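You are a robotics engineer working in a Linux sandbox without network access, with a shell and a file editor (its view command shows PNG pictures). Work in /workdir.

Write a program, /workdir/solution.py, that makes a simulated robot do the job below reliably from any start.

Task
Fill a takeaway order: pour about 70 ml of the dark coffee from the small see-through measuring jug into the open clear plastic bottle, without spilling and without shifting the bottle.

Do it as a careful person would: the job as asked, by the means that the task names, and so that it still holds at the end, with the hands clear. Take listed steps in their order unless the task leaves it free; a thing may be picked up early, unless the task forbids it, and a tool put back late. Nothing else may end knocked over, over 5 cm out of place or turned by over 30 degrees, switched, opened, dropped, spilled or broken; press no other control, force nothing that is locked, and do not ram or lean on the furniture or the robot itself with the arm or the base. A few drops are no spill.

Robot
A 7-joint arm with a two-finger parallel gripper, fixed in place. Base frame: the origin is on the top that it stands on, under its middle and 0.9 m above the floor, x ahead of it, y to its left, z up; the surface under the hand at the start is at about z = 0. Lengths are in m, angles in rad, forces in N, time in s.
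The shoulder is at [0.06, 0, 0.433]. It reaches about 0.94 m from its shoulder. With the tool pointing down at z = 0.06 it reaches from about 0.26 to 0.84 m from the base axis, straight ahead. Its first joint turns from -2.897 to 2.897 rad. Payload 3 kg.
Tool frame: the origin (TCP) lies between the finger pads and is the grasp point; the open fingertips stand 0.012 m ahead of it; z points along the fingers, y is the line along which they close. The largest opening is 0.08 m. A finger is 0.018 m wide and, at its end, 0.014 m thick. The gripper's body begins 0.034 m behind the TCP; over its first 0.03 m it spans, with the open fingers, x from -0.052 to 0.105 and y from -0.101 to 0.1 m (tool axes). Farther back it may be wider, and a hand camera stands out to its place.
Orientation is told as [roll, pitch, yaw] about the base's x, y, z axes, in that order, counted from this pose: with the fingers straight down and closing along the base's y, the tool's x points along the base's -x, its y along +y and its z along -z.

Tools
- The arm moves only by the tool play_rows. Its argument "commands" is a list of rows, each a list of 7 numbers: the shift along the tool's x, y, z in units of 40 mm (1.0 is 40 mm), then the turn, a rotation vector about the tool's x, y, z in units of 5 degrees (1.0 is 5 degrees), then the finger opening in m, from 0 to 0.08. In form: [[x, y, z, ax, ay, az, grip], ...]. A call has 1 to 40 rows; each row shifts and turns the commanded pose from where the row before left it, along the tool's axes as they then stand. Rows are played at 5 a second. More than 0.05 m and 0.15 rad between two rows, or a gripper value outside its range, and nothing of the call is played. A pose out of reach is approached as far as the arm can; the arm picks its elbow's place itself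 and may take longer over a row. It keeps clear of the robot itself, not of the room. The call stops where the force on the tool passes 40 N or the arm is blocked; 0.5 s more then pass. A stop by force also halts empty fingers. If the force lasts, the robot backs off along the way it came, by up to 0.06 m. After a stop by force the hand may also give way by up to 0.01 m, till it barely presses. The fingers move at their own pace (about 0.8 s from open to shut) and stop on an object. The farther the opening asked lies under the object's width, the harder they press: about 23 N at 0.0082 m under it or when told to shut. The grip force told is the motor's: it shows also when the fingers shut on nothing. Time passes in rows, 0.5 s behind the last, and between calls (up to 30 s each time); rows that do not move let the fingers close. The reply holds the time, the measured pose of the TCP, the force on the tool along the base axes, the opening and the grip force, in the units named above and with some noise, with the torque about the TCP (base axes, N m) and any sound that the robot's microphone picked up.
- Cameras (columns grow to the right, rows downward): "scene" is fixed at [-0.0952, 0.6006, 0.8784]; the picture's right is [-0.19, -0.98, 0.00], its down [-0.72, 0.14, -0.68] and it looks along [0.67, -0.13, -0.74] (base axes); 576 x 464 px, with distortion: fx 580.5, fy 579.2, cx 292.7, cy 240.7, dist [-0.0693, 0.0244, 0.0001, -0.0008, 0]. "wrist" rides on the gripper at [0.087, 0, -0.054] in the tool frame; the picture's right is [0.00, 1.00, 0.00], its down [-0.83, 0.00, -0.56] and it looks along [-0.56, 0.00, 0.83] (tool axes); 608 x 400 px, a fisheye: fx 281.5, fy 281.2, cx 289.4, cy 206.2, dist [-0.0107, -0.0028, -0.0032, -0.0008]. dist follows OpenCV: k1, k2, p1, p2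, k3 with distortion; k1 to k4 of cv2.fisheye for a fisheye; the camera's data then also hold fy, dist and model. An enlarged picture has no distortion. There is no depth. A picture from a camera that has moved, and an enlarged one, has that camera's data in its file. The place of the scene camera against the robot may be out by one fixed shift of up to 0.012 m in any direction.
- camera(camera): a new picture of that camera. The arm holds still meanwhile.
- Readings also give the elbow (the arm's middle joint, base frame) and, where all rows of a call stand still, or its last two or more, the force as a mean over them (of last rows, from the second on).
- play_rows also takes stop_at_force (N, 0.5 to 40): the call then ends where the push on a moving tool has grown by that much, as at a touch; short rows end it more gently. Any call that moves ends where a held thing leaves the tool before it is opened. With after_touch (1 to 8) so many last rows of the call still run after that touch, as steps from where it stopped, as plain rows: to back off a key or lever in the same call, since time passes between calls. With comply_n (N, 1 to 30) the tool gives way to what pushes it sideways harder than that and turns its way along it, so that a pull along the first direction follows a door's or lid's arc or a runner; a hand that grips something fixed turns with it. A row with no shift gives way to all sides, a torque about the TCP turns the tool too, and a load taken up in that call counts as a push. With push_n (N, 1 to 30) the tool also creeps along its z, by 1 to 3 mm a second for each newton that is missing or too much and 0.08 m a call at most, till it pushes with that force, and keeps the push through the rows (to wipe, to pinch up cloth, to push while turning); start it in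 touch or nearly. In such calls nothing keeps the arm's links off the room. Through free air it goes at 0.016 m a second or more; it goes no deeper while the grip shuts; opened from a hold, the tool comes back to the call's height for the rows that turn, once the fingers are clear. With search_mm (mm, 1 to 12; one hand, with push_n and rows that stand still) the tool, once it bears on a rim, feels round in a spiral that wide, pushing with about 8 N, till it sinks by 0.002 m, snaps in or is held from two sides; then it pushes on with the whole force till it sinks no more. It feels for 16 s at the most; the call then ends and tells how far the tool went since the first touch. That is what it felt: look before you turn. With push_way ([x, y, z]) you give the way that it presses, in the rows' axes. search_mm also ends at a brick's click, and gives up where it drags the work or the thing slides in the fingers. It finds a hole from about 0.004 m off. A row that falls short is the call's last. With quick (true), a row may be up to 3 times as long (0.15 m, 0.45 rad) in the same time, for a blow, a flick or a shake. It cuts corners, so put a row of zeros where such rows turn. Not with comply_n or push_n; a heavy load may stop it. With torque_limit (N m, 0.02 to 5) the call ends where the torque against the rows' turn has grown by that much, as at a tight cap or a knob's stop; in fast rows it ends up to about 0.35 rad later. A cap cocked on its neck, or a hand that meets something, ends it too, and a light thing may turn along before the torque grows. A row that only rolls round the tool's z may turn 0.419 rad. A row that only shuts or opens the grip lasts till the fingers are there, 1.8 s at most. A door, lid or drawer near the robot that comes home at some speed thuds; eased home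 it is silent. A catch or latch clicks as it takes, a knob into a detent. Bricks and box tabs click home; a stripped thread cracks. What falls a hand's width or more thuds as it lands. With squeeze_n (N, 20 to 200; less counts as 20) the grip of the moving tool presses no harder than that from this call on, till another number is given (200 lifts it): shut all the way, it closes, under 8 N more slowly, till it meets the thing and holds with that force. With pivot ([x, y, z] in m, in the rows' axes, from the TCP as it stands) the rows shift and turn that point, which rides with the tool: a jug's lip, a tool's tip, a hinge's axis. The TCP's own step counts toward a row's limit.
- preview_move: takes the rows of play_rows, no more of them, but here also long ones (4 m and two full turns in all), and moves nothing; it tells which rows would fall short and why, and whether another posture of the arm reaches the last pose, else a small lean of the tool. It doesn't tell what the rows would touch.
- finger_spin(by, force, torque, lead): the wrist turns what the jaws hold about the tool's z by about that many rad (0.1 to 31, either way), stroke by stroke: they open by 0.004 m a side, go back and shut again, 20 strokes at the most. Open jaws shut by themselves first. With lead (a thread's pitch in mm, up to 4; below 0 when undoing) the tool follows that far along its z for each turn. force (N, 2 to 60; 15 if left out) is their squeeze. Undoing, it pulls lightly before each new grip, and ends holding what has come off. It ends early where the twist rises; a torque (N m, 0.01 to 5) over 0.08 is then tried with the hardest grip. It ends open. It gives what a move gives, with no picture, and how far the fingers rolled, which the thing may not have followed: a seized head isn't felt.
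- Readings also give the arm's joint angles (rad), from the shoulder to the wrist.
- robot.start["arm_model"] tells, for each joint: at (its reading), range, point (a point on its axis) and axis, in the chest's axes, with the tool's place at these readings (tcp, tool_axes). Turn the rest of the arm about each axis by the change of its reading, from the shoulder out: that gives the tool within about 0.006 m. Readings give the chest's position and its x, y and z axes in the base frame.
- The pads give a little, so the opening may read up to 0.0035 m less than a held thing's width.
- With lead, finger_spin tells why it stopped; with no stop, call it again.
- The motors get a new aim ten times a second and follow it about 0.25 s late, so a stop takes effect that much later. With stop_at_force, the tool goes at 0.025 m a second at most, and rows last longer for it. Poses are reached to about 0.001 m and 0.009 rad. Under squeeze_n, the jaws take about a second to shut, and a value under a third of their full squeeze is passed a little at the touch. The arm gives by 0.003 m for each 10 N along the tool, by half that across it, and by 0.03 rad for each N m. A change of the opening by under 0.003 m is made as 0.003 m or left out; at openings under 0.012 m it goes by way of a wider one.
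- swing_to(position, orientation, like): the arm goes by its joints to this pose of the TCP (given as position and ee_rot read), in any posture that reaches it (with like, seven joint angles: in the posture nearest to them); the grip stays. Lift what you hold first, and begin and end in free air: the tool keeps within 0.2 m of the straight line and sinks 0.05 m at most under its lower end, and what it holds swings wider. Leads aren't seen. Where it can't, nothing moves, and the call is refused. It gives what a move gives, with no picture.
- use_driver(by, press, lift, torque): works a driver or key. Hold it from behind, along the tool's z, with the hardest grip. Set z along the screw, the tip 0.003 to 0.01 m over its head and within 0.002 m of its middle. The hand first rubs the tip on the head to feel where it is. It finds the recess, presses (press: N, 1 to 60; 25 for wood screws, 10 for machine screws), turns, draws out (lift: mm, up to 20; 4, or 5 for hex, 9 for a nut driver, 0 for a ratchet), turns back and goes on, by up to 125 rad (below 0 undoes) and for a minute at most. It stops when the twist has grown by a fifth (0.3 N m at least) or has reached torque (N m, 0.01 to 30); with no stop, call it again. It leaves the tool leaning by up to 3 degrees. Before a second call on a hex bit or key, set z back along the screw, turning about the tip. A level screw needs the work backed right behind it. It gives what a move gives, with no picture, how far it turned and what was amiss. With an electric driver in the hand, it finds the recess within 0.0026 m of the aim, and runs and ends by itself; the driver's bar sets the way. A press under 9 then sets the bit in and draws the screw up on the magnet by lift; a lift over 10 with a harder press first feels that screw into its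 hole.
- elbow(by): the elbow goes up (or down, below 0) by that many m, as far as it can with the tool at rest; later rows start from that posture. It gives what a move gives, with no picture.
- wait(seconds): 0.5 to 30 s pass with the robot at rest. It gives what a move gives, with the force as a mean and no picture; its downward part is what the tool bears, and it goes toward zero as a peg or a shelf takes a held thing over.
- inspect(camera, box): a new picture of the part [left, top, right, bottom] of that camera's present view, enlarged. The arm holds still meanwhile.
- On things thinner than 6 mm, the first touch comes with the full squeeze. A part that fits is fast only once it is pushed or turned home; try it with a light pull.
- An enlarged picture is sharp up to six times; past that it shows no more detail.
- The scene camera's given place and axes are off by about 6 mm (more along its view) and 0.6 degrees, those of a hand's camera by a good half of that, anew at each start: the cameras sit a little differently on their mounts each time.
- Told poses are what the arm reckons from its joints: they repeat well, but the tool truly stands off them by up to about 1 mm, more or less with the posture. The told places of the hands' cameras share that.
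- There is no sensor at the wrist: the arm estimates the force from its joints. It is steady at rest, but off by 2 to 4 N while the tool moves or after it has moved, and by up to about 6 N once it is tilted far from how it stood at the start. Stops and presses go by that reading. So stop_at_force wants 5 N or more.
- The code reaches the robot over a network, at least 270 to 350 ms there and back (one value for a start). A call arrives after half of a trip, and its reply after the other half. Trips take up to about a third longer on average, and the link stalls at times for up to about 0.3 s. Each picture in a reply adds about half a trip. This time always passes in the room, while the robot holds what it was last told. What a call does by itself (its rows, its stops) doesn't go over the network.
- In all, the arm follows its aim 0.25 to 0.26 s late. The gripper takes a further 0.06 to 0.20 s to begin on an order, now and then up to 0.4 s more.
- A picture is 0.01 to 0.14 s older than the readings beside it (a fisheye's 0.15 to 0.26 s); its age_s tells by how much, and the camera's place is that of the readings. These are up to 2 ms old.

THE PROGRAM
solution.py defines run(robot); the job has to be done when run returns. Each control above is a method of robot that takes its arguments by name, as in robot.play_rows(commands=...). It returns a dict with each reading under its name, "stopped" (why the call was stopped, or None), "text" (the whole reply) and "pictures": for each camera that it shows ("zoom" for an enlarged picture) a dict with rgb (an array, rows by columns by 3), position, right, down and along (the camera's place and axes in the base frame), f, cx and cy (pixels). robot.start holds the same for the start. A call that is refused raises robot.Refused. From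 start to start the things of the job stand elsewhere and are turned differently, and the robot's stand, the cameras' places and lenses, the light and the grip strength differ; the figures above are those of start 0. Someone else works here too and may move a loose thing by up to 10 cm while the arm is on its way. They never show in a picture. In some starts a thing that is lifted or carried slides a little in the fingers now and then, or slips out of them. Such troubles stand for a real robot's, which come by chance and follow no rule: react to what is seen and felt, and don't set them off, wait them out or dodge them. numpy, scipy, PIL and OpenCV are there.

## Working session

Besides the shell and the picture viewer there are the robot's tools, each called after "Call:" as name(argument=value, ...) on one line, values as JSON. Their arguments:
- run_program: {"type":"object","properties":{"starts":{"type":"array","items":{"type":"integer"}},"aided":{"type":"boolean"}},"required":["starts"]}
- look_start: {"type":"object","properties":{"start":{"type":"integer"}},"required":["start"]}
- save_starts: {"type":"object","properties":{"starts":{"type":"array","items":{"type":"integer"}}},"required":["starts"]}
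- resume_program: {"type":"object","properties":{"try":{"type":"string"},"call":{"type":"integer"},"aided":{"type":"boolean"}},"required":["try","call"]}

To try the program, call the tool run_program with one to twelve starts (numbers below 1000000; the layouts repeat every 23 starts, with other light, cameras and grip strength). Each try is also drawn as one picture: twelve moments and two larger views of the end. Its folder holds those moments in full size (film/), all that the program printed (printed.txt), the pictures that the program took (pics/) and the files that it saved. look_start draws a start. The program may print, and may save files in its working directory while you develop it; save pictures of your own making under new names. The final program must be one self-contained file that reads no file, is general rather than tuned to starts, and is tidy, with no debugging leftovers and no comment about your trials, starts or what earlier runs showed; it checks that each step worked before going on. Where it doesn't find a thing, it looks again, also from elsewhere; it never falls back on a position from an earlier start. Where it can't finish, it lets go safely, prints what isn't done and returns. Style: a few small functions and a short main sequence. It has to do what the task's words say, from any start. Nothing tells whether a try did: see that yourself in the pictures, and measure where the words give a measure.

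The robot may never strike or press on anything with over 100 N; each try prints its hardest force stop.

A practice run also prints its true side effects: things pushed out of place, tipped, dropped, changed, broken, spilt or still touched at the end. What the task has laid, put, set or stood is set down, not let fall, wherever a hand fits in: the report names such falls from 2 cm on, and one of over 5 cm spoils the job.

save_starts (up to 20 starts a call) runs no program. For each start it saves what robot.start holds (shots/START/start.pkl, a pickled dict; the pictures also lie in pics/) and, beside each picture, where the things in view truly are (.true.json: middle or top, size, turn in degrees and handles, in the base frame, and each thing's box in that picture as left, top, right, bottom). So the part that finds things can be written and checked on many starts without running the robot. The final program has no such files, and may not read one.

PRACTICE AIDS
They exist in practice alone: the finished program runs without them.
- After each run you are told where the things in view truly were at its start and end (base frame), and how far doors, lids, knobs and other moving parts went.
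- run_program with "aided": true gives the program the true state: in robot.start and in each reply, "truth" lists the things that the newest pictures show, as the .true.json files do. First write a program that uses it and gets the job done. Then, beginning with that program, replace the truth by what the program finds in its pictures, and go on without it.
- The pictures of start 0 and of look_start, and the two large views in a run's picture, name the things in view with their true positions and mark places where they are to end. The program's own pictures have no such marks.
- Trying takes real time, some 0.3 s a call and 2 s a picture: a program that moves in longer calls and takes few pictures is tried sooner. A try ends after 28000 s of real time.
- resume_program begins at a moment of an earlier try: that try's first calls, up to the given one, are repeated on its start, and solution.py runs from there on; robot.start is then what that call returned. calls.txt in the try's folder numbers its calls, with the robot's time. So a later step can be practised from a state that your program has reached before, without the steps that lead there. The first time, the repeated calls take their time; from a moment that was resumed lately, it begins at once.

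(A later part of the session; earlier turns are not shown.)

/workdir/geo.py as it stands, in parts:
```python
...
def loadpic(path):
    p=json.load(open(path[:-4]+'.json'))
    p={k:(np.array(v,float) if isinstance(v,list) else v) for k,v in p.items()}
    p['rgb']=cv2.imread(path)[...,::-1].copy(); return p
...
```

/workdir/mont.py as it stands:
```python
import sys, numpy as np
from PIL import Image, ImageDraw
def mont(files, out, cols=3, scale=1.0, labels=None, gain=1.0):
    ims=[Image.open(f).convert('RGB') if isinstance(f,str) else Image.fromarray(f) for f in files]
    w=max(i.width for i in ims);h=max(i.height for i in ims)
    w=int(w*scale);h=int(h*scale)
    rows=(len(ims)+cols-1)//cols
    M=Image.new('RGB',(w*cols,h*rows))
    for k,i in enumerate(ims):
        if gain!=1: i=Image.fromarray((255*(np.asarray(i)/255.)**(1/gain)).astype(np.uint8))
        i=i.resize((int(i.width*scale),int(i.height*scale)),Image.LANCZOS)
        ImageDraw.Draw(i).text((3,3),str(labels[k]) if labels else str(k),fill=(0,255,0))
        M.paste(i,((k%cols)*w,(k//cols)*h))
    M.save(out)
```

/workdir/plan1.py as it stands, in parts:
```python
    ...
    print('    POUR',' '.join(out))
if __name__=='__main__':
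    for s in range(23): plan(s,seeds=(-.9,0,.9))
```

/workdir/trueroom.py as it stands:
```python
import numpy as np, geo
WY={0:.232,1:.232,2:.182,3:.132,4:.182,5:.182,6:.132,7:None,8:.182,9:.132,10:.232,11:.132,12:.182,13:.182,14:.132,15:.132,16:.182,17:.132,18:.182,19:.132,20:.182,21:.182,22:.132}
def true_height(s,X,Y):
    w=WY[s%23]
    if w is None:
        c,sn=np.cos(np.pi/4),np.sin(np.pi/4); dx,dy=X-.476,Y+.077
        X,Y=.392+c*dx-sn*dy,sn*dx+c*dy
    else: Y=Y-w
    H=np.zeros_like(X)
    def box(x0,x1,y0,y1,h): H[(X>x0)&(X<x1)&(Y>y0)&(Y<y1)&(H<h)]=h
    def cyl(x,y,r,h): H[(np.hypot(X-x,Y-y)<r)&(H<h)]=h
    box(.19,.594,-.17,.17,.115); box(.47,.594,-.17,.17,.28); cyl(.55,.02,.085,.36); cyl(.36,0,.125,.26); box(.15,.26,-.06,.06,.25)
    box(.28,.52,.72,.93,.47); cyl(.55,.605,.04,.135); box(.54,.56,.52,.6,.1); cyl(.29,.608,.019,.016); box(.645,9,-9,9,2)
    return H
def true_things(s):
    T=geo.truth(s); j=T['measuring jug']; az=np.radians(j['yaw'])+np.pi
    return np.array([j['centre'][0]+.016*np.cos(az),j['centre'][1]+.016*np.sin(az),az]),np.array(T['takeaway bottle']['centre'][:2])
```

```bash
cd /workdir && ls runs runs/005_start13 runs/005_start13/pics | head -150 && cat runs/005_start13/calls.txt | head -100
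```

```text
runs:
003_start1
003_start14
004_start13
005_start13
006_start0
006_start10
006_start5
006_start7
007_start0
007_start1
007_start10
007_start11
007_start2
007_start3
007_start4
007_start5
007_start6
007_start7
007_start8
007_start9
008_start10
008_start13
008_start14
008_start15
008_start16
008_start17
008_start18
008_start19
008_start20
008_start21
008_start22
008_start35
009_start10

runs/005_start13:
calls.txt
film
film.png
pics
printed.txt
solution.py

runs/005_start13/pics:
000_scene.json
000_scene.png
000_wrist.json
000_wrist.png
003_wrist.json
003_wrist.png
006_wrist.json
006_wrist.png
011_wrist.json
011_wrist.png
014_wrist.json
014_wrist.png
025_wrist.json
025_wrist.png
027_zoom.json
027_zoom.png
031_wrist.json
031_wrist.png
032_zoom.json
032_zoom.png
036_wrist.json
036_wrist.png
037_zoom.json
037_zoom.png
041_wrist.json
041_wrist.png
042_zoom.json
042_zoom.png
046_wrist.json
046_wrist.png
047_zoom.json
047_zoom.png
051_wrist.json
051_wrist.png
052_zoom.json
052_zoom.png
056_wrist.json
056_wrist.png
057_zoom.json
057_zoom.png
061_wrist.json
061_wrist.png
062_zoom.json
062_zoom.png
066_wrist.json
066_wrist.png
067_zoom.json
067_zoom.png
078_wrist.json
078_wrist.png
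084_wrist.json
084_wrist.png
085_zoom.json
085_zoom.png
1 7.5 s play_rows
2 7.8 s camera
3 9.9 s play_rows
4 12.2 s wait
5 12.6 s camera
6 15.2 s play_rows
7 17.6 s wait
8 18.0 s camera
9 19.8 s play_rows
10 22.2 s wait
11 22.5 s camera
12 25.4 s play_rows
13 27.7 s wait
14 32.6 s play_rows
15 35.0 s wait
16 38.6 s play_rows
17 41.0 s wait
18 43.6 s play_rows
19 44.0 s camera
20 44.6 s inspect
21 47.1 s wait
22 50.4 s play_rows
23 50.7 s camera
24 51.2 s inspect
25 53.8 s wait
26 55.5 s play_rows
27 55.8 s camera
28 56.4 s inspect
29 58.9 s wait
30 60.6 s play_rows
31 60.9 s camera
32 61.5 s inspect
33 64.1 s wait
34 65.8 s play_rows
35 66.1 s camera
36 66.7 s inspect
37 69.2 s wait
38 70.9 s play_rows
39 71.2 s camera
40 71.8 s inspect
41 74.3 s wait
42 76.0 s play_rows
43 76.3 s camera
44 76.8 s inspect
45 79.4 s wait
46 81.0 s play_rows
47 81.3 s camera
48 81.9 s inspect
49 84.4 s wait
50 89.5 s play_rows
51 89.8 s camera
52 90.4 s inspect
53 92.9 s wait
54 99.1 s play_rows
55 101.5 s wait
56 106.3 s play_rows
57 108.7 s wait
58 111.2 s play_rows
59 113.5 s wait
60 113.9 s camera
61 115.9 s play_rows
62 118.3 s wait
63 120.9 s play_rows
64 123.1 s play_rows
65 123.5 s camera
66 124.0 s inspect
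```

View /workdir/start0/pics/000_scene.png

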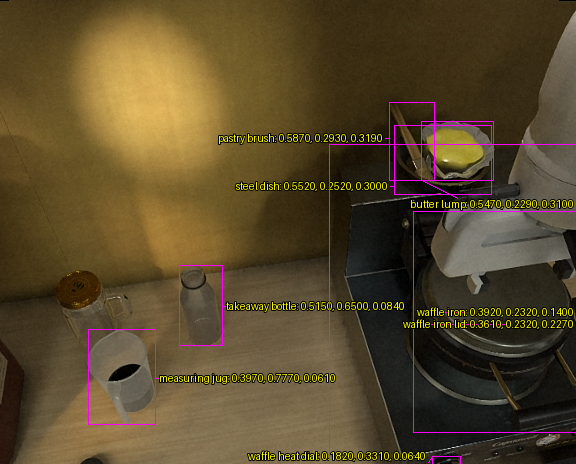

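```bash
cd /workdir && python -c "
from mont import *
d='runs/005_start13/pics/'
fs=['006','011','025','041','056','066']
mont([d+f+'_wrist.png' for f in fs],'viz/a.png',3,labels=fs,gain=1.6)
"; cat runs/005_start13/solution.py | sed -n 55,140p
```

```text
def zoom_on(robot,cam,pic,c,rad):
    u,v=project(pic,c); s=pic['f']*rad/np.linalg.norm(c-pic['position']); H,W=pic['rgb'].shape[:2]
    box=[int(max(0,u-s*W/H)),int(max(0,v-s)),int(min(W,u+s*W/H)),int(min(H,v+s))]
    return robot.inspect(camera=cam,box=box)
def jugR(az,t):
    return Rot.from_euler('z',az).as_matrix()@Rot.from_euler('y',t).as_matrix()
def run(robot):
    arm=Arm(robot); st=robot.start
    j=thing(st,'measuring jug'); b=thing(st,'takeaway bottle')
    az=np.radians(j['yaw'])+np.pi
    J=np.array(j['centre'])*[1,1,0]+.016*hdir(az); B=np.array(b['centre'])*[1,1,0]
    phi=np.radians(45)
    G=np.array([-.066,0,.105]); LIP=np.array([.048,0,.121])
    Rg=tool_R(0,phi); Rj=jugR(az,0)
    pg=J+Rj@G; R=Rj@Rg
    def tool(lip,a,t):
        Rj=jugR(a,t); return lip+Rj@(G-LIP),Rj@Rg
    def show(tag):
        r=robot.wait(seconds=1.5); arm.r=r
        t=thing(r,'measuring jug')
        print(tag,r['time_s'],r['mean force'],r['torque'],r['grip_width'],r['finger_force'],r['ee_rot'],{k:v for k,v in t.items() if k not in('size','name')},r.get('sound'))
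    arm.grip=.035
    arm.go([(pg-.06*R[:,2]+[0,0,.15],R),(pg-.06*R[:,2],R)])
    robot.camera(camera='wrist')
    arm.go([(pg,R)],.015); show('open')
    robot.camera(camera='wrist')
    arm.fingers(0,6); show('shut')
    robot.camera(camera='wrist')
    arm.go([(pg+[0,0,.02],R)],.005); show('lifted')
    robot.camera(camera='wrist')
    arm.go([(pg+[0,0,.1],R)],.01); show('up')
    a=0.
    lip=B+[-.008,0,.168+.02]
    arm.go([tool(lip+[-.02,0,.02],a,0)],.015,.06); show('near')
    sp=st['pictures']['scene']
    for t in (30,50,60,63,66,69,72,75,78,60,0):
        arm.go([tool(lip if t>30 else lip+[-.02,0,.02],a,np.radians(t))],.01,.04 if t<=50 else .015); 
        if t>=50:
            robot.camera(camera='wrist')
            zoom_on(robot,'scene',sp,B+[-.03,0,.12],.13)
        show(t)
    arm.go([(pg+[0,0,.1],R)],.015,.06); show('up')
    arm.go([(pg+[0,0,.02],R)],.01); show('lifted')
    robot.camera(camera='wrist')
    arm.go([(pg,R)],.005); show('down')
    arm.fingers(.035,5)
    arm.go([(pg-.06*R[:,2],R),(pg-.06*R[:,2]+[0,0,.15],R)])
    robot.camera(camera='wrist')
    zoom_on(robot,'scene',sp,B+[0,0,.08],.1)
```

View /workdir/viz/a.png

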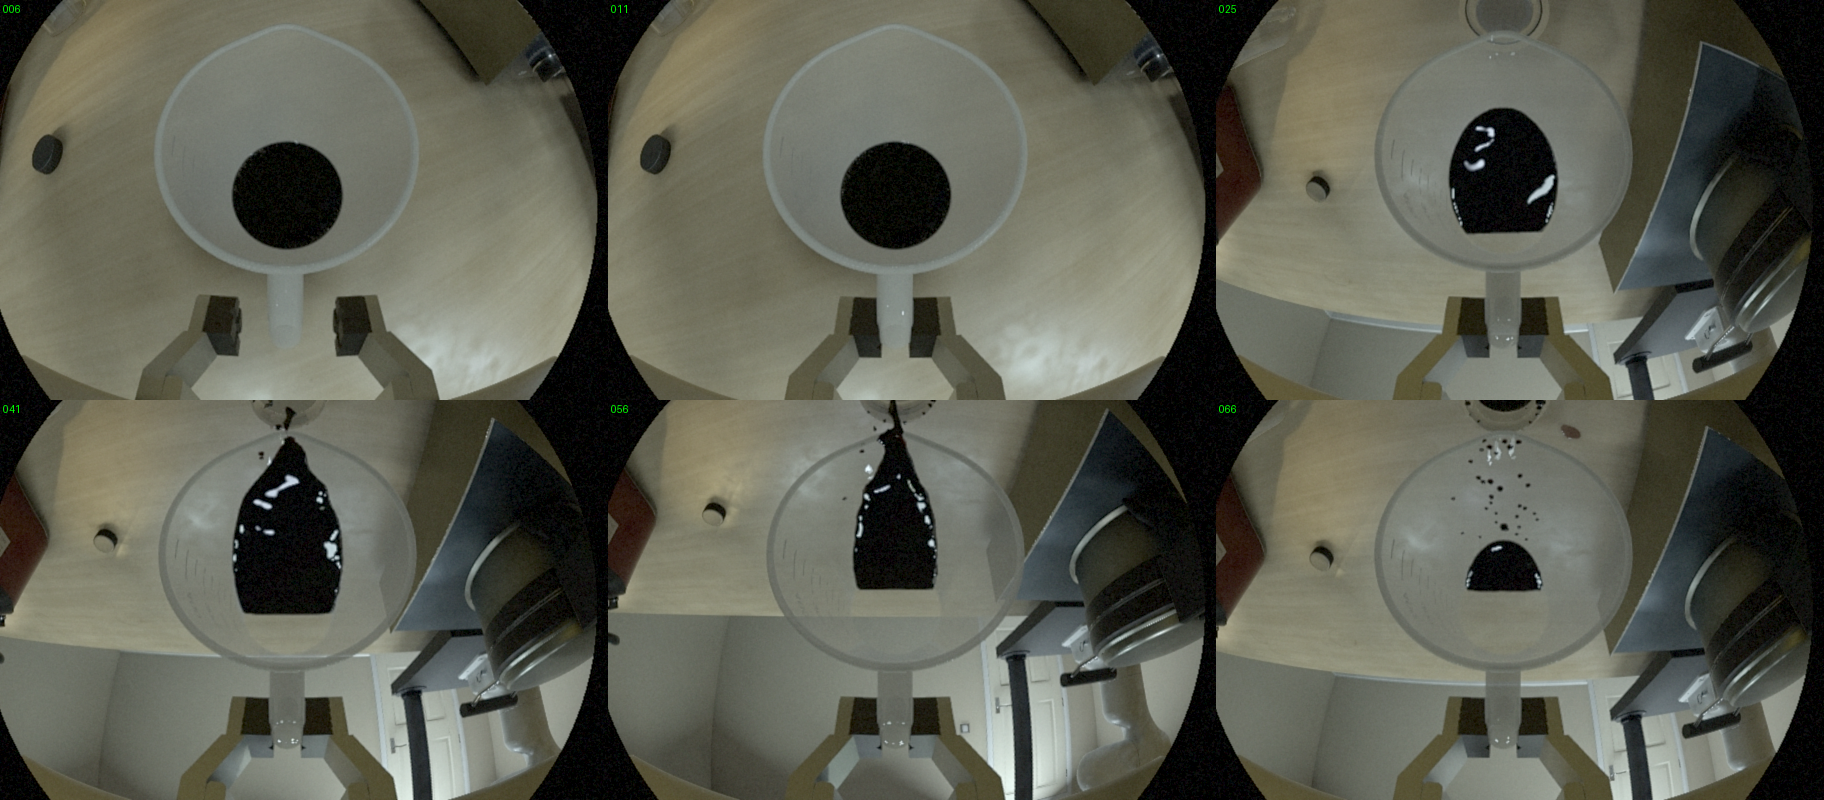

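```bash
cd /workdir && cut -c1-420 runs/005_start13/printed.txt | head -24; python -c "
import pickle,numpy as np
from trueroom import *
for s in range(40):
    st=pickle.load(open(f'shots/{s}/start.pkl','rb')); p=st['pictures']['scene']
    P=np.array(p['position']);a=np.array(p['along']); g=P-a*P[2]/a[2]
    J,B=true_things(s); az=lambda p:round(np.degrees(np.arctan2(p[1],p[0]-.06)))
    print(s,'aim',g[:2].round(2),az(g),'tcp',az(st['position']),'J',J.round(2),az(J),'B',B.round(2),az(B))
"
```

```text
open 12.2 [-0.58, -1.0, 0.22] [0.1, -0.13, 0.15] 0.0351 0.0 [0.002, 0.785, 2.773] {'centre': [0.138, 0.582, 0.061], 'yaw': 159.0, 'tilt': 0, 'foot_top_z': [0.0, 0.122], 'handles': [[0.089, 0.601, 0.074]]} None
shut 17.6 [-0.6, -0.83, 0.2] [0.12, -0.14, 0.17] 0.0097 33.6 [0.0, 0.785, 2.773] {'centre': [0.138, 0.582, 0.061], 'yaw': 159.0, 'tilt': 0, 'foot_top_z': [0.0, 0.122], 'handles': [[0.089, 0.6, 0.074]]} None
lifted 22.2 [0.44, 0.73, -1.96] [0.09, 0.06, -0.2] 0.0097 33.9 [0.007, 0.791, 2.779] {'centre': [0.138, 0.582, 0.081], 'yaw': 159.0, 'tilt': 0, 'foot_top_z': [0.02, 0.143], 'handles': [[0.089, 0.601, 0.094]]} None
up 27.7 [1.44, -0.62, -0.55] [0.18, 0.03, 0.05] 0.0097 34.0 [-0.007, 0.78, 2.77] {'centre': [0.138, 0.582, 0.161], 'yaw': 159.0, 'tilt': 0, 'foot_top_z': [0.099, 0.222], 'handles': [[0.088, 0.601, 0.174]]} None
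near 35.0 [0.66, 0.32, -1.99] [0.08, 0.03, 0.03] 0.0097 34.0 [0.0, 0.787, 3.14] {'centre': [0.411, 0.503, 0.147], 'yaw': -180.0, 'tilt': 2, 'foot_top_z': [0.083, 0.21], 'handles': [[0.359, 0.503, 0.162]]} None
30 41.0 [1.83, 0.79, -0.73] [-0.19, 0.13, -0.06] 0.0097 33.7 [-0.002, 0.256, -3.138] {'centre': [0.388, 0.503, 0.187], 'yaw': -180.0, 'tilt': 33, 'foot_top_z': [0.104, 0.271], 'handles': [[0.351, 0.503, 0.227]]} None
50 47.1 [-0.93, 0.09, 0.25] [0.0, -0.16, -0.24] 0.0097 34.5 [0.002, -0.083, -3.142] {'centre': [0.407, 0.502, 0.199], 'yaw': -180.0, 'tilt': 52, 'foot_top_z': [0.115, 0.283], 'handles': [[0.385, 0.502, 0.249]]} None
60 53.8 [0.63, 0.31, -1.04] [-0.14, 0.02, -0.16] 0.0097 34.2 [0.004, -0.258, 3.138] {'centre': [0.409, 0.501, 0.214], 'yaw': 180.0, 'tilt': 62, 'foot_top_z': [0.134, 0.295], 'handles': [[0.396, 0.501, 0.267]]} None
63 58.9 [0.41, -0.7, -1.0] [-0.08, 0.0, -0.14] 0.0097 33.9 [-0.005, -0.316, -3.141] {'centre': [0.412, 0.503, 0.219], 'yaw': -179.0, 'tilt': 66, 'foot_top_z': [0.14, 0.298], 'handles': [[0.402, 0.502, 0.272]]} None
66 64.1 [-0.49, 0.48, -1.02] [-0.27, -0.12, -0.21] 0.0097 34.5 [0.002, -0.366, 3.14] {'centre': [0.413, 0.502, 0.223], 'yaw': 180.0, 'tilt': 68, 'foot_top_z': [0.146, 0.3], 'handles': [[0.406, 0.502, 0.277]]} None
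69 69.2 [-0.08, 0.86, -0.02] [-0.27, 0.08, -0.23] 0.0097 34.2 [0.002, -0.422, 3.142] {'centre': [0.415, 0.502, 0.228], 'yaw': -180.0, 'tilt': 72, 'foot_top_z': [0.153, 0.303], 'handles': [[0.411, 0.502, 0.282]]} None
72 74.3 [0.04, 1.19, 0.34] [-0.4, 0.11, -0.23] 0.0096 33.6 [0.002, -0.471, 3.142] {'centre': [0.418, 0.502, 0.232], 'yaw': -180.0, 'tilt': 74, 'foot_top_z': [0.159, 0.305], 'handles': [[0.416, 0.502, 0.286]]} None
75 79.4 [0.24, 1.66, 1.09] [-0.33, 0.13, -0.16] 0.0096 33.9 [0.0, -0.522, -3.14] {'centre': [0.42, 0.503, 0.235], 'yaw': -179.0, 'tilt': 77, 'foot_top_z': [0.165, 0.306], 'handles': [[0.421, 0.502, 0.29]]} None
78 84.4 [0.07, 1.53, 1.0] [-0.36, 0.04, -0.16] 0.0095 34.3 [-0.002, -0.573, -3.14] {'centre': [0.422, 0.502, 0.24], 'yaw': -179.0, 'tilt': 80, 'foot_top_z': [0.172, 0.308], 'handles': [[0.426, 0.502, 0.294]]} None
60 92.9 [-0.15, -0.73, -0.09] [-0.02, -0.1, -0.23] 0.0095 33.8 [-0.002, -0.264, 3.14] {'centre': [0.41, 0.502, 0.214], 'yaw': -180.0, 'tilt': 62, 'foot_top_z': [0.134, 0.295], 'handles': [[0.397, 0.502, 0.267]]} None
0 101.5 [1.32, 1.16, -0.31] [0.08, 0.03, 0.0] 0.0095 33.4 [-0.005, 0.785, 3.136] {'centre': [0.411, 0.503, 0.146], 'yaw': -180.0, 'tilt': 3, 'foot_top_z': [0.082, 0.21], 'handles': [[0.359, 0.503, 0.161]]} None
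up 108.7 [0.47, 2.27, 0.38] [0.03, -0.01, -0.1] 0.0094 33.9 [0.003, 0.785, 2.778] {'centre': [0.131, 0.583, 0.155], 'yaw': 159.0, 'tilt': 7, 'foot_top_z': [0.087, 0.223], 'handles': [[0.084, 0.601, 0.174]]} None
lifted 113.5 [1.23, -0.1, 0.43] [0.04, -0.02, -0.11] 0.0094 33.7 [0.003, 0.785, 2.778] {'centre': [0.133, 0.584, 0.077], 'yaw': 159.0, 'tilt': 7, 'foot_top_z': [0.009, 0.144], 'handles': [[0.085, 0.603, 0.096]]} None
short 0.0034077674968611806 0.01077544735587352 time_s: 115.9
position: [0.0906, 0.602, 0.1076]
ee_rot: [0.0, 0.796, 2.777]
force: [0.4, 1.6, 6.2]
torque: [0.1, -0.19, -0.1]
grip_width: 0.0095
0 aim [0.7  0.45] 35 tcp 61 J [0.41 0.78 6.23] 66 B [0.52 0.65] 55
1 aim [0.93 0.55] 32 tcp 26 J [0.37 0.59 4.99] 62 B [0.29 0.74] 73
2 aim [0.63 0.43] 37 tcp 73 J [0.28 0.52 3.19] 67 B [0.23 0.77] 78
3 aim [0.68 0.53] 41 tcp 89 J [0.48 0.45 0.91] 47 B [0.22 0.6 ] 76
4 aim [0.13 0.83] 85 tcp 72 J [0.2  0.57 5.46] 76 B [0.44 0.54] 55
5 aim [0.27 0.25] 50 tcp 19 J [0.47 0.45 4.36] 48 B [0.19 0.7 ] 80
6 aim [0.6  0.38] 35 tcp 97 J [0.36 0.63 0.12] 65 B [0.45 0.77] 63
7 aim [0.82 0.08] 6 tcp -4 J [0.63 0.21 6.21] 20 B [0.73 0.44] 34
8 aim [0.48 0.42] 45 tcp 47 J [0.35 0.53 0.24] 61 B [0.15 0.63] 82
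9 aim [0.65 0.46] 38 tcp 53 J [0.21 0.6  2.83] 76 B [0.42 0.64] 61
10 aim [0.13 0.25] 75 tcp 117 J [0.41 0.47 0.05] 53 B [0.14 0.69] 83
11 aim [0.49 0.37] 41 tcp 80 J [0.46 0.47 3.46] 49 B [0.18 0.65] 79
12 aim [0.34 0.14] 25 tcp 54 J [0.14 0.63 1.71] 83 B [0.27 0.6 ] 70
13 aim [0.69 0.46] 36 tcp 40 J [0.15 0.58 5.92] 81 B [0.5 0.5] 48
14 aim [0.55 0.51] 46 tcp 62 J [0.18 0.58 1.12] 78 B [0.44 0.71] 62
15 aim [0.41 0.23] 33 tcp 95 J [0.47 0.45 3.84] 48 B [0.16 0.53] 79
16 aim [0.78 0.4 ] 29 tcp 35 J [0.48 0.48 3.25] 49 B [0.23 0.58] 74
17 aim [0.11 0.28] 79 tcp 99 J [0.35 0.4  3.98] 54 B [0.31 0.62] 68
18 aim [0.42 0.23] 33 tcp 67 J [0.31 0.53 3.75] 65 B [0.48 0.49] 50
19 aim [0.49 0.09] 12 tcp 77 J [0.21 0.56 3.46] 75 B [0.53 0.45] 44
20 aim [0.42 0.36] 45 tcp 111 J [0.17 0.5  2.08] 78 B [0.19 0.8 ] 81
21 aim [0.43 0.43] 49 tcp 72 J [0.21 0.5  0.7 ] 74 B [0.2  0.66] 78
22 aim [0.36 0.24] 39 tcp 29 J [0.19 0.53 3.77] 76 B [0.59 0.58] 47
23 aim [0.64 0.39] 34 tcp 28 J [0.41 0.78 6.23] 66 B [0.52 0.65] 55
24 aim [0.86 0.55] 34 tcp 33 J [0.37 0.59 4.99] 62 B [0.29 0.74] 73
25 aim [0.54 0.66] 54 tcp 59 J [0.28 0.52 3.19] 67 B [0.23 0.77] 78
26 aim [0.34 0.28] 45 tcp 69 J [0.48 0.45 0.91] 47 B [0.22 0.6 ] 76
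27 aim [0.21 0.11] 35 tcp 71 J [0.2  0.57 5.46] 76 B [0.44 0.54] 55
28 aim [0.56 0.51] 46 tcp 37 J [0.47 0.45 4.36] 48 B [0.19 0.7 ] 80
29 aim [0.68 0.54] 41 tcp 53 J [0.36 0.63 0.12] 65 B [0.45 0.77] 63
30 aim [0.83 0.08] 6 tcp 6 J [0.63 0.21 6.21] 20 B [0.73 0.44] 34
31 aim [0.52 0.4 ] 41 tcp 62 J [0.35 0.53 0.24] 61 B [0.15 0.63] 82
32 aim [0.52 0.29] 32 tcp 82 J [0.21 0.6  2.83] 76 B [0.42 0.64] 61
33 aim [0.24 0.25] 53 tcp 40 J [0.41 0.47 0.05] 53 B [0.14 0.69] 83
34 aim [0.32 0.17] 33 tcp 49 J [0.46 0.47 3.46] 49 B [0.18 0.65] 79
35 aim [0.63 0.27] 26 tcp 50 J [0.14 0.63 1.71] 83 B [0.27 0.6 ] 70
36 aim [0.45 0.19] 26 tcp 76 J [0.15 0.58 5.92] 81 B [0.5 0.5] 48
37 aim [0.5  0.37] 40 tcp 35 J [0.18 0.58 1.12] 78 B [0.44 0.71] 62
38 aim [0.37 0.25] 39 tcp 68 J [0.47 0.45 3.84] 48 B [0.16 0.53] 79
39 aim [0.34 0.3 ] 47 tcp 67 J [0.48 0.48 3.25] 49 B [0.23 0.58] 74
```

```bash
cd /workdir && ls runs/004_start13/pics | grep png | tr '\n' ' ' && python -c "
from mont import *
d='runs/004_start13/pics/'
fs=['012_zoom','018_zoom','025_zoom']
mont([d+f+'.png' for f in fs],'viz/a.png',3,labels=fs,gain=1.5)
"
```

```text
000_scene.png 000_wrist.png 005_wrist.png 006_zoom.png 011_wrist.png 012_zoom.png 017_wrist.png 018_zoom.png 024_wrist.png 025_zoom.png 030_wrist.png 031_zoom.png 036_wrist.png 037_zoom.png 
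```

View /workdir/viz/a.png

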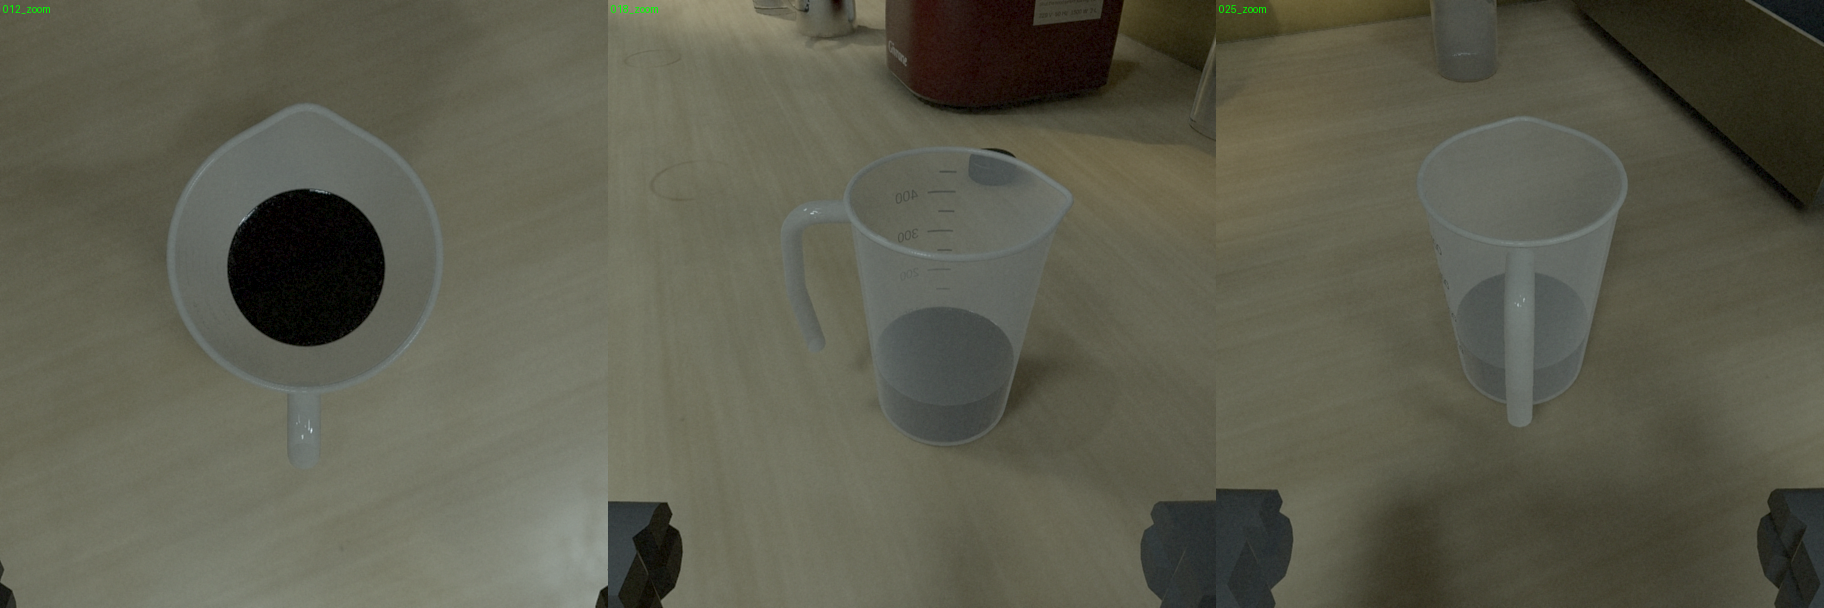

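```bash
cd /workdir && cat > vis.py <<'EOF'
import numpy as np, cv2
from scipy import ndimage as ndi
from scipy.optimize import least_squares
from scipy.spatial.transform import Rotation as Rot
import geo
CAMAX=np.array([[0,1,0],[-.826,0,-.564],[-.564,0,.826]]).T
def rot(v): return Rot.from_rotvec(v).as_matrix()
class View:
    def __init__(s,pic,R=None,blur=1.):
        s.pic=pic; s.axes=np.array([pic['right'],pic['down'],pic['along']],float)
        s.axes=Rot.from_matrix(s.axes).as_matrix()
        s.R=R if R is not None else s.axes.T@CAMAX.T
        s.pos=np.array(pic['position'],float)
        s.img=np.log(cv2.GaussianBlur(pic['rgb'].astype(np.float32),(0,0),blur)+12)
    def eye(s,fix): return s.pos+s.R@fix[:3]
    def pixels(s,P,fix=np.zeros(6)):
        p=s.pic; d=(P-s.eye(fix))@(s.axes@rot(-s.R@fix[3:])).T
        r=np.hypot(d[...,0],d[...,1])+1e-9; t=np.minimum(np.arctan2(r,d[...,2]),1.4)
        if p.get('model')=='fisheye': m=t*np.polyval([*p['dist'][::-1],1],t*t)
        else: m=np.tan(t)
        return d[...,:2]*(m/r)[...,None]*[p['f'],p.get('fy',p['f'])]+[p['cx'],p['cy']]
    def sample(s,uv,img=None):
        img=s.img if img is None else img
        m=uv.reshape(-1,uv.shape[-2],2).astype(np.float32)
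        return cv2.remap(img,m,None,cv2.INTER_LINEAR,borderValue=(np.nan,)*4).reshape(*uv.shape[:-1],-1)
def load(path,like=None,blur=1.):
    return View(geo.loadpic(path),None if like is None else like.R,blur)
def edges(v,P,half,fix,reach,win=5,wts=(1,1)):
    uv=v.pixels(P,fix); t=np.gradient(uv,axis=0); n=t[:,::-1]*[1,-1]/np.linalg.norm(t,axis=1)[:,None]
    sc=v.pic['f']/np.linalg.norm(P-v.pos,axis=1)
    d=np.linspace(-reach,reach,41); E=0
    for sg,w in zip((1,-1),wts):
        c=uv[:,None]+((d+sg*half)*sc[:,None])[...,None]*n[:,None]
        g=v.sample(c+n[:,None])-v.sample(c-n[:,None])
        g=ndi.uniform_filter1d(np.nan_to_num(g),win,axis=0,mode='nearest')
        E=E+w*np.linalg.norm(g,axis=-1)
    k=E[:,1:-1].argmax(1)+1; i=np.arange(len(k)); a,b,c=E[i,k-1],E[i,k],E[i,k+1]
    off=d[k]+(d[1]-d[0])*np.clip((a-c)/(2*(a-2*b+c)-1e-9),-1,1)
    w=(b-np.median(E,1))/(b+.02)
    return uv+(off*sc)[:,None]*n,n*(w/sc)[:,None],off
EOF
cat > shape0.py <<'EOF'
from vis import *; from mont import *
d='runs/004_start13/pics/'
V=[]
for a,b in(('005','006'),('011','012'),('017','018'),('024','025')):
    w=load(d+a+'_wrist.png'); V.append(load(d+b+'_zoom.png',w,1.2))
th=np.radians(np.arange(-180,180,2.))
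kn=np.radians([0,4,8,12,16,20,26,32,40,50,60,180])
def curves(x):
    J=x[:3]; r0,w0,dip=x[9:12]; sp=np.r_[x[12:22],0,0]
    s=np.interp(abs(th),kn,sp); r=r0+s
    rim=np.c_[r*np.cos(th),r*np.sin(th),w0+dip*s/sp[0]]
    c=lambda r,w:np.c_[r*np.cos(th),r*np.sin(th),w+0*th]
    R=rot([0,0,J[2]]); o=np.r_[J[:2],0]
    return [rim@R.T+o,c(x[22],x[23])@R.T+o,c(x[24],0.0005)@R.T+o]
x=np.r_[.138+.016*np.cos(5.917),.582+.016*np.sin(5.917),5.917,np.zeros(6),.043,.121,0,.0065,.006,.005,.004,.003,.002,.001,.0005,0,0,.035,.028,.033]
x0=x.copy()
for reach in(.006,.004,.002,.0015,.001,.001):
    C=curves(x); M=[]
    for k,v in enumerate(V):
        for j,h in((0,.0011),(1,0),(2,0)):
            if j==2 and k<2: continue
            t,n,off=edges(v,C[j],h,x[3:9],reach)
            if j==2: n=n*(((C[j]-C[j].mean(0))@(v.pos-C[j].mean(0))>0.002)[:,None])
            M.append((v,j,t,n))
    def res(x):
        C=curves(x)
        return np.concatenate([((v.pixels(C[j],x[3:9])-t)*n).sum(1)/.0003 for v,j,t,n in M]+[x[3:6]/.003,x[6:9]/.005,[(x[10]-.1209)/.0001]])
    r=least_squares(res,x,loss='cauchy',x_scale=.001); x=r.x
    print(reach,round(r.cost),(x*1000).round(1).tolist())
ims=[]
for v in V[1:]:
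    im=cv2.resize((255*(v.pic['rgb']/255.)**.6).astype(np.uint8),None,fx=1.5,fy=1.5)
    for c in curves(x):
        for u in (v.pixels(c,x[3:9])[::2]+.5)*1.5-.5: im[int(round(u[1])),int(round(u[0]))]=(255,0,0)
    ims.append(im[130:730,220:720])
mont(ims,'viz/a.png',3); np.save('shape0.npy',x)
EOF
python shape0.py
```

```text
0.006 575 [154.4, 575.2, 5913.7, 4.4, 0.9, 0.1, -0.9, -9.0, 0.2, 43.6, 122.9, 0.1, 4.5, 4.0, 3.1, 2.1, 1.2, 0.4, -0.0, -0.1, -0.2, -0.2, 34.9, 32.0, 34.7]
0.004 472 [154.4, 575.2, 5912.3, 4.2, 0.9, 0.4, -0.3, -9.2, -0.3, 43.6, 122.8, 0.0, 4.5, 4.1, 3.2, 2.1, 1.1, 0.4, 0.0, -0.1, -0.2, -0.2, 34.9, 32.0, 34.6]
0.002 277 [154.5, 575.2, 5911.4, 4.5, 0.9, -0.0, -0.4, -9.2, -0.3, 43.7, 122.9, 0.0, 4.5, 4.1, 3.2, 2.1, 1.1, 0.4, 0.0, -0.1, -0.2, -0.2, 35.0, 31.7, 34.7]
0.0015 189 [154.6, 575.2, 5909.6, 5.9, 0.8, -2.1, -1.0, -9.1, 0.3, 44.0, 123.4, 0.1, 4.6, 4.2, 3.2, 2.1, 1.1, 0.4, 0.0, -0.1, -0.1, -0.2, 35.3, 31.3, 35.2]
0.001 100 [154.9, 575.2, 5907.3, 9.2, 0.7, -6.8, -2.2, -8.9, 1.3, 44.9, 124.6, 0.1, 4.7, 4.2, 3.3, 2.1, 1.2, 0.4, 0.0, -0.1, -0.2, -0.2, 36.1, 30.8, 36.1]
0.001 114 [154.6, 575.3, 5908.5, 6.5, 0.7, -3.1, -1.9, -8.5, 0.7, 44.2, 123.7, 0.1, 4.7, 4.2, 3.3, 2.2, 1.2, 0.5, 0.1, -0.0, -0.1, -0.1, 35.5, 31.3, 35.2]
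```

View /workdir/viz/a.png

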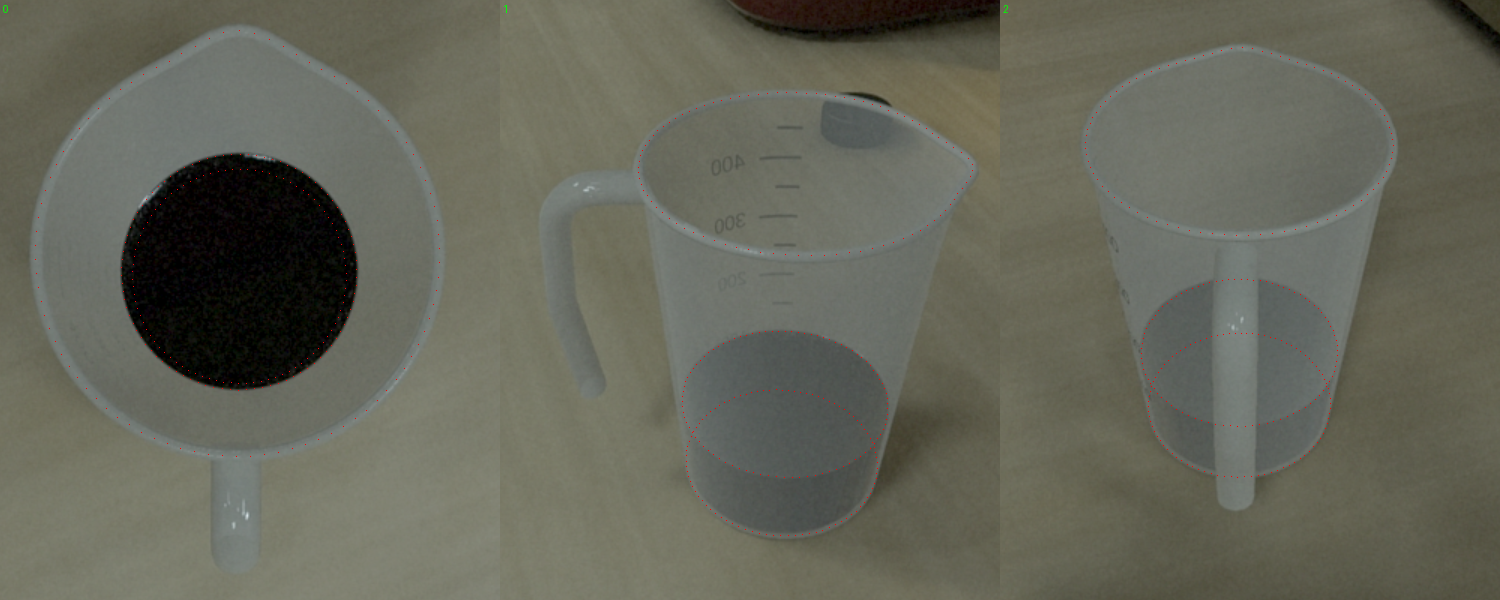

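```bash
cd /workdir && cat > shape0.py <<'EOF'
from vis import *; from mont import *; import glob
d='runs/004_start13/pics/'
V=[]
for a,b in(('005','006'),('011','012'),('017','018'),('024','025')):
    w=load(d+a+'_wrist.png'); V.append(load(d+b+'_zoom.png',w,1.2))
V+=[load('runs/005_start13/pics/%s_wrist.png'%a,None,.8) for a in('003','006')]
f=sorted(glob.glob('runs/008_start13/pics/*.png'))
for i,a in enumerate(f):
    if 'zoom' in a and 'wrist' in f[i-1]: V.append(load(a,load(f[i-1]),1.2))
th=np.radians(np.arange(-180,180,2.))
kn=np.radians([0,4,8,12,16,20,26,32,40,180])
def curves(x):
    J=x[:3]; r0,w0,dip=x[9:12]; sp=np.r_[x[12:20],0,0]
    s=np.interp(abs(th),kn,sp); r=r0+s
    rim=np.c_[r*np.cos(th),r*np.sin(th),w0+dip*s/sp[0]]
    c=lambda r,w:np.c_[r*np.cos(th),r*np.sin(th),w+0*th]
    R=rot([0,0,J[2]]); o=np.r_[J[:2],0]
    return [rim@R.T+o,c(x[20],x[21])@R.T+o,c(x[22],0.0005)@R.T+o]
x=np.r_[.138+.016*np.cos(5.917),.582+.016*np.sin(5.917),5.917,np.zeros(6),.043,.121,0,.0045,.004,.003,.002,.001,.0005,0,0,.035,.031,.034]
if __name__=='__main__':
  for reach in(.008,.005,.004,.002,.0015,.0015,.0015):
    C=curves(x); M=[]
    for k,v in enumerate(V):
        for j,h in((0,.0011),(1,0),(2,0)):
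            if j==2 and k not in(2,3): continue
            t,n,off=edges(v,C[j],h,x[3:9],reach)
            if j==2: n=.3*n*(((C[j]-C[j].mean(0))@(v.pos-C[j].mean(0))>0.002)[:,None])
            M.append((v,j,t,n))
    def res(x):
        C=curves(x)
        e=np.concatenate([((v.pixels(C[j],x[3:9])-t)*n).sum(1)/.0003 for v,j,t,n in M])
        return np.r_[e/(1+e*e)**.25,x[3:6]/.003,x[6:9]/.005]
    r=least_squares(res,x,x_scale=.001); x=r.x
    print(reach,round(r.cost),(x*1000).round(1).tolist())
  np.save('shape0.npy',x)
EOF
python shape0.py
```

```text
0.008 2848 [154.3, 575.3, 5903.0, 1.6, 0.8, 4.4, -1.2, -9.8, -0.6, 42.8, 121.9, -0.0, 4.3, 4.0, 3.1, 2.1, 1.1, 0.5, -0.0, -0.2, 34.4, 32.0, 33.3]
0.005 2062 [154.3, 575.3, 5904.0, 1.8, 0.8, 4.4, -1.3, -10.3, -0.4, 42.9, 122.1, 0.0, 4.3, 4.0, 3.1, 2.1, 1.0, 0.4, -0.0, -0.2, 34.4, 32.2, 33.3]
0.004 1649 [154.3, 575.3, 5906.5, 1.9, 0.8, 4.4, -1.3, -10.3, -0.3, 42.9, 122.1, 0.0, 4.3, 4.1, 3.1, 2.1, 1.0, 0.4, -0.0, -0.2, 34.4, 32.2, 33.3]
0.002 784 [154.3, 575.3, 5911.0, 1.7, 0.8, 4.7, -0.9, -10.1, -0.9, 42.8, 122.1, -0.2, 4.4, 4.2, 3.2, 2.2, 1.0, 0.4, -0.0, -0.2, 34.4, 32.2, 33.2]
0.0015 500 [154.2, 575.4, 5910.6, 1.5, 0.7, 4.8, -1.1, -9.9, -0.8, 42.8, 122.0, -0.2, 4.5, 4.3, 3.3, 2.2, 1.1, 0.4, 0.0, -0.2, 34.4, 32.1, 32.9]
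0.0015 508 [154.2, 575.3, 5910.6, 1.5, 0.7, 4.8, -1.1, -9.9, -0.8, 42.8, 122.0, -0.2, 4.5, 4.3, 3.3, 2.2, 1.1, 0.4, 0.0, -0.2, 34.4, 32.1, 32.9]
0.0015 506 [154.2, 575.3, 5910.8, 1.5, 0.7, 4.8, -1.1, -9.9, -0.8, 42.8, 122.0, -0.2, 4.5, 4.3, 3.3, 2.2, 1.1, 0.4, 0.0, -0.1, 34.4, 32.1, 32.9]
```

```bash
cd /workdir && cat > t1.py <<'EOF'
from shape0 import *
x=np.load('shape0.npy'); R=rot([0,0,x[2]]); o=np.r_[x[:2],0]; fix=x[3:9]
def show(v,P):
    im=v.sample(v.pixels(P,fix),v.pic['rgb'].astype(np.float32)); im=np.nan_to_num(im)
    lo,hi=np.percentile(im,[3,99.5]); return (np.clip((im-lo*.8)/(hi-lo*.8),0,1)*255).astype(np.uint8).copy()
def grid(im,x0,y1,res):
    for k in range(-20,20):
        c=int(round((k*.01-x0)/res)); r=int(round((y1-k*.01)/res))
        if 0<=c<im.shape[1]: im[::6,c]=(0,255,255); cv2.putText(im,str(k*10),(c,im.shape[0]-3),0,.35,(255,0,0))
        if 0<=r<im.shape[0]: im[r,::6]=(0,255,255); cv2.putText(im,str(k*10),(0,r),0,.35,(255,0,0))
    return im
res=.0002
A,W=np.meshgrid(np.arange(-.03,.03,res),np.arange(.13,-.005,-res))
r=.0332+(.0425-.0332)*W/.121; t=np.pi/2-A/.04
P=np.stack([r*np.cos(t),r*np.sin(t),W],-1)@R.T+o
a=show(V[2],P)
pr=a[:,140:160].mean((1,2)); pr=pr-ndi.median_filter(pr,25)
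from scipy.signal import find_peaks
print(W[find_peaks(-pr,height=6,distance=20)[0],0].round(4))
U,W=np.meshgrid(np.arange(-.085,.055,res),np.arange(.13,-.005,-res))
b=show(V[2],np.stack([U,0*U,W],-1)@R.T+o)
U,Y=np.meshgrid(np.arange(-.085,-.03,res),np.arange(.03,-.03,-res))
c=show(V[1],np.stack([U,Y,0*U+.112],-1)@R.T+o)
Y,W=np.meshgrid(np.arange(-.03,.03,res),np.arange(.13,-.005,-res))
e=show(V[3],np.stack([0*Y-.069,Y,W],-1)@R.T+o)
c=np.pad(grid(c,-.085,.03,res),((0,a.shape[0]-c.shape[0]),(0,0),(0,0)))
Image.fromarray(np.hstack([grid(a,-.03,.13,res),grid(b,-.085,.13,res),c,grid(e,-.03,.13,res)])).save('viz/a.png')
EOF
python t1.py
```

```text
[0.1106 0.1004 0.0898 0.0792 0.0676 0.0608 0.056  0.0438 0.0136 0.0064
 0.0002]
```

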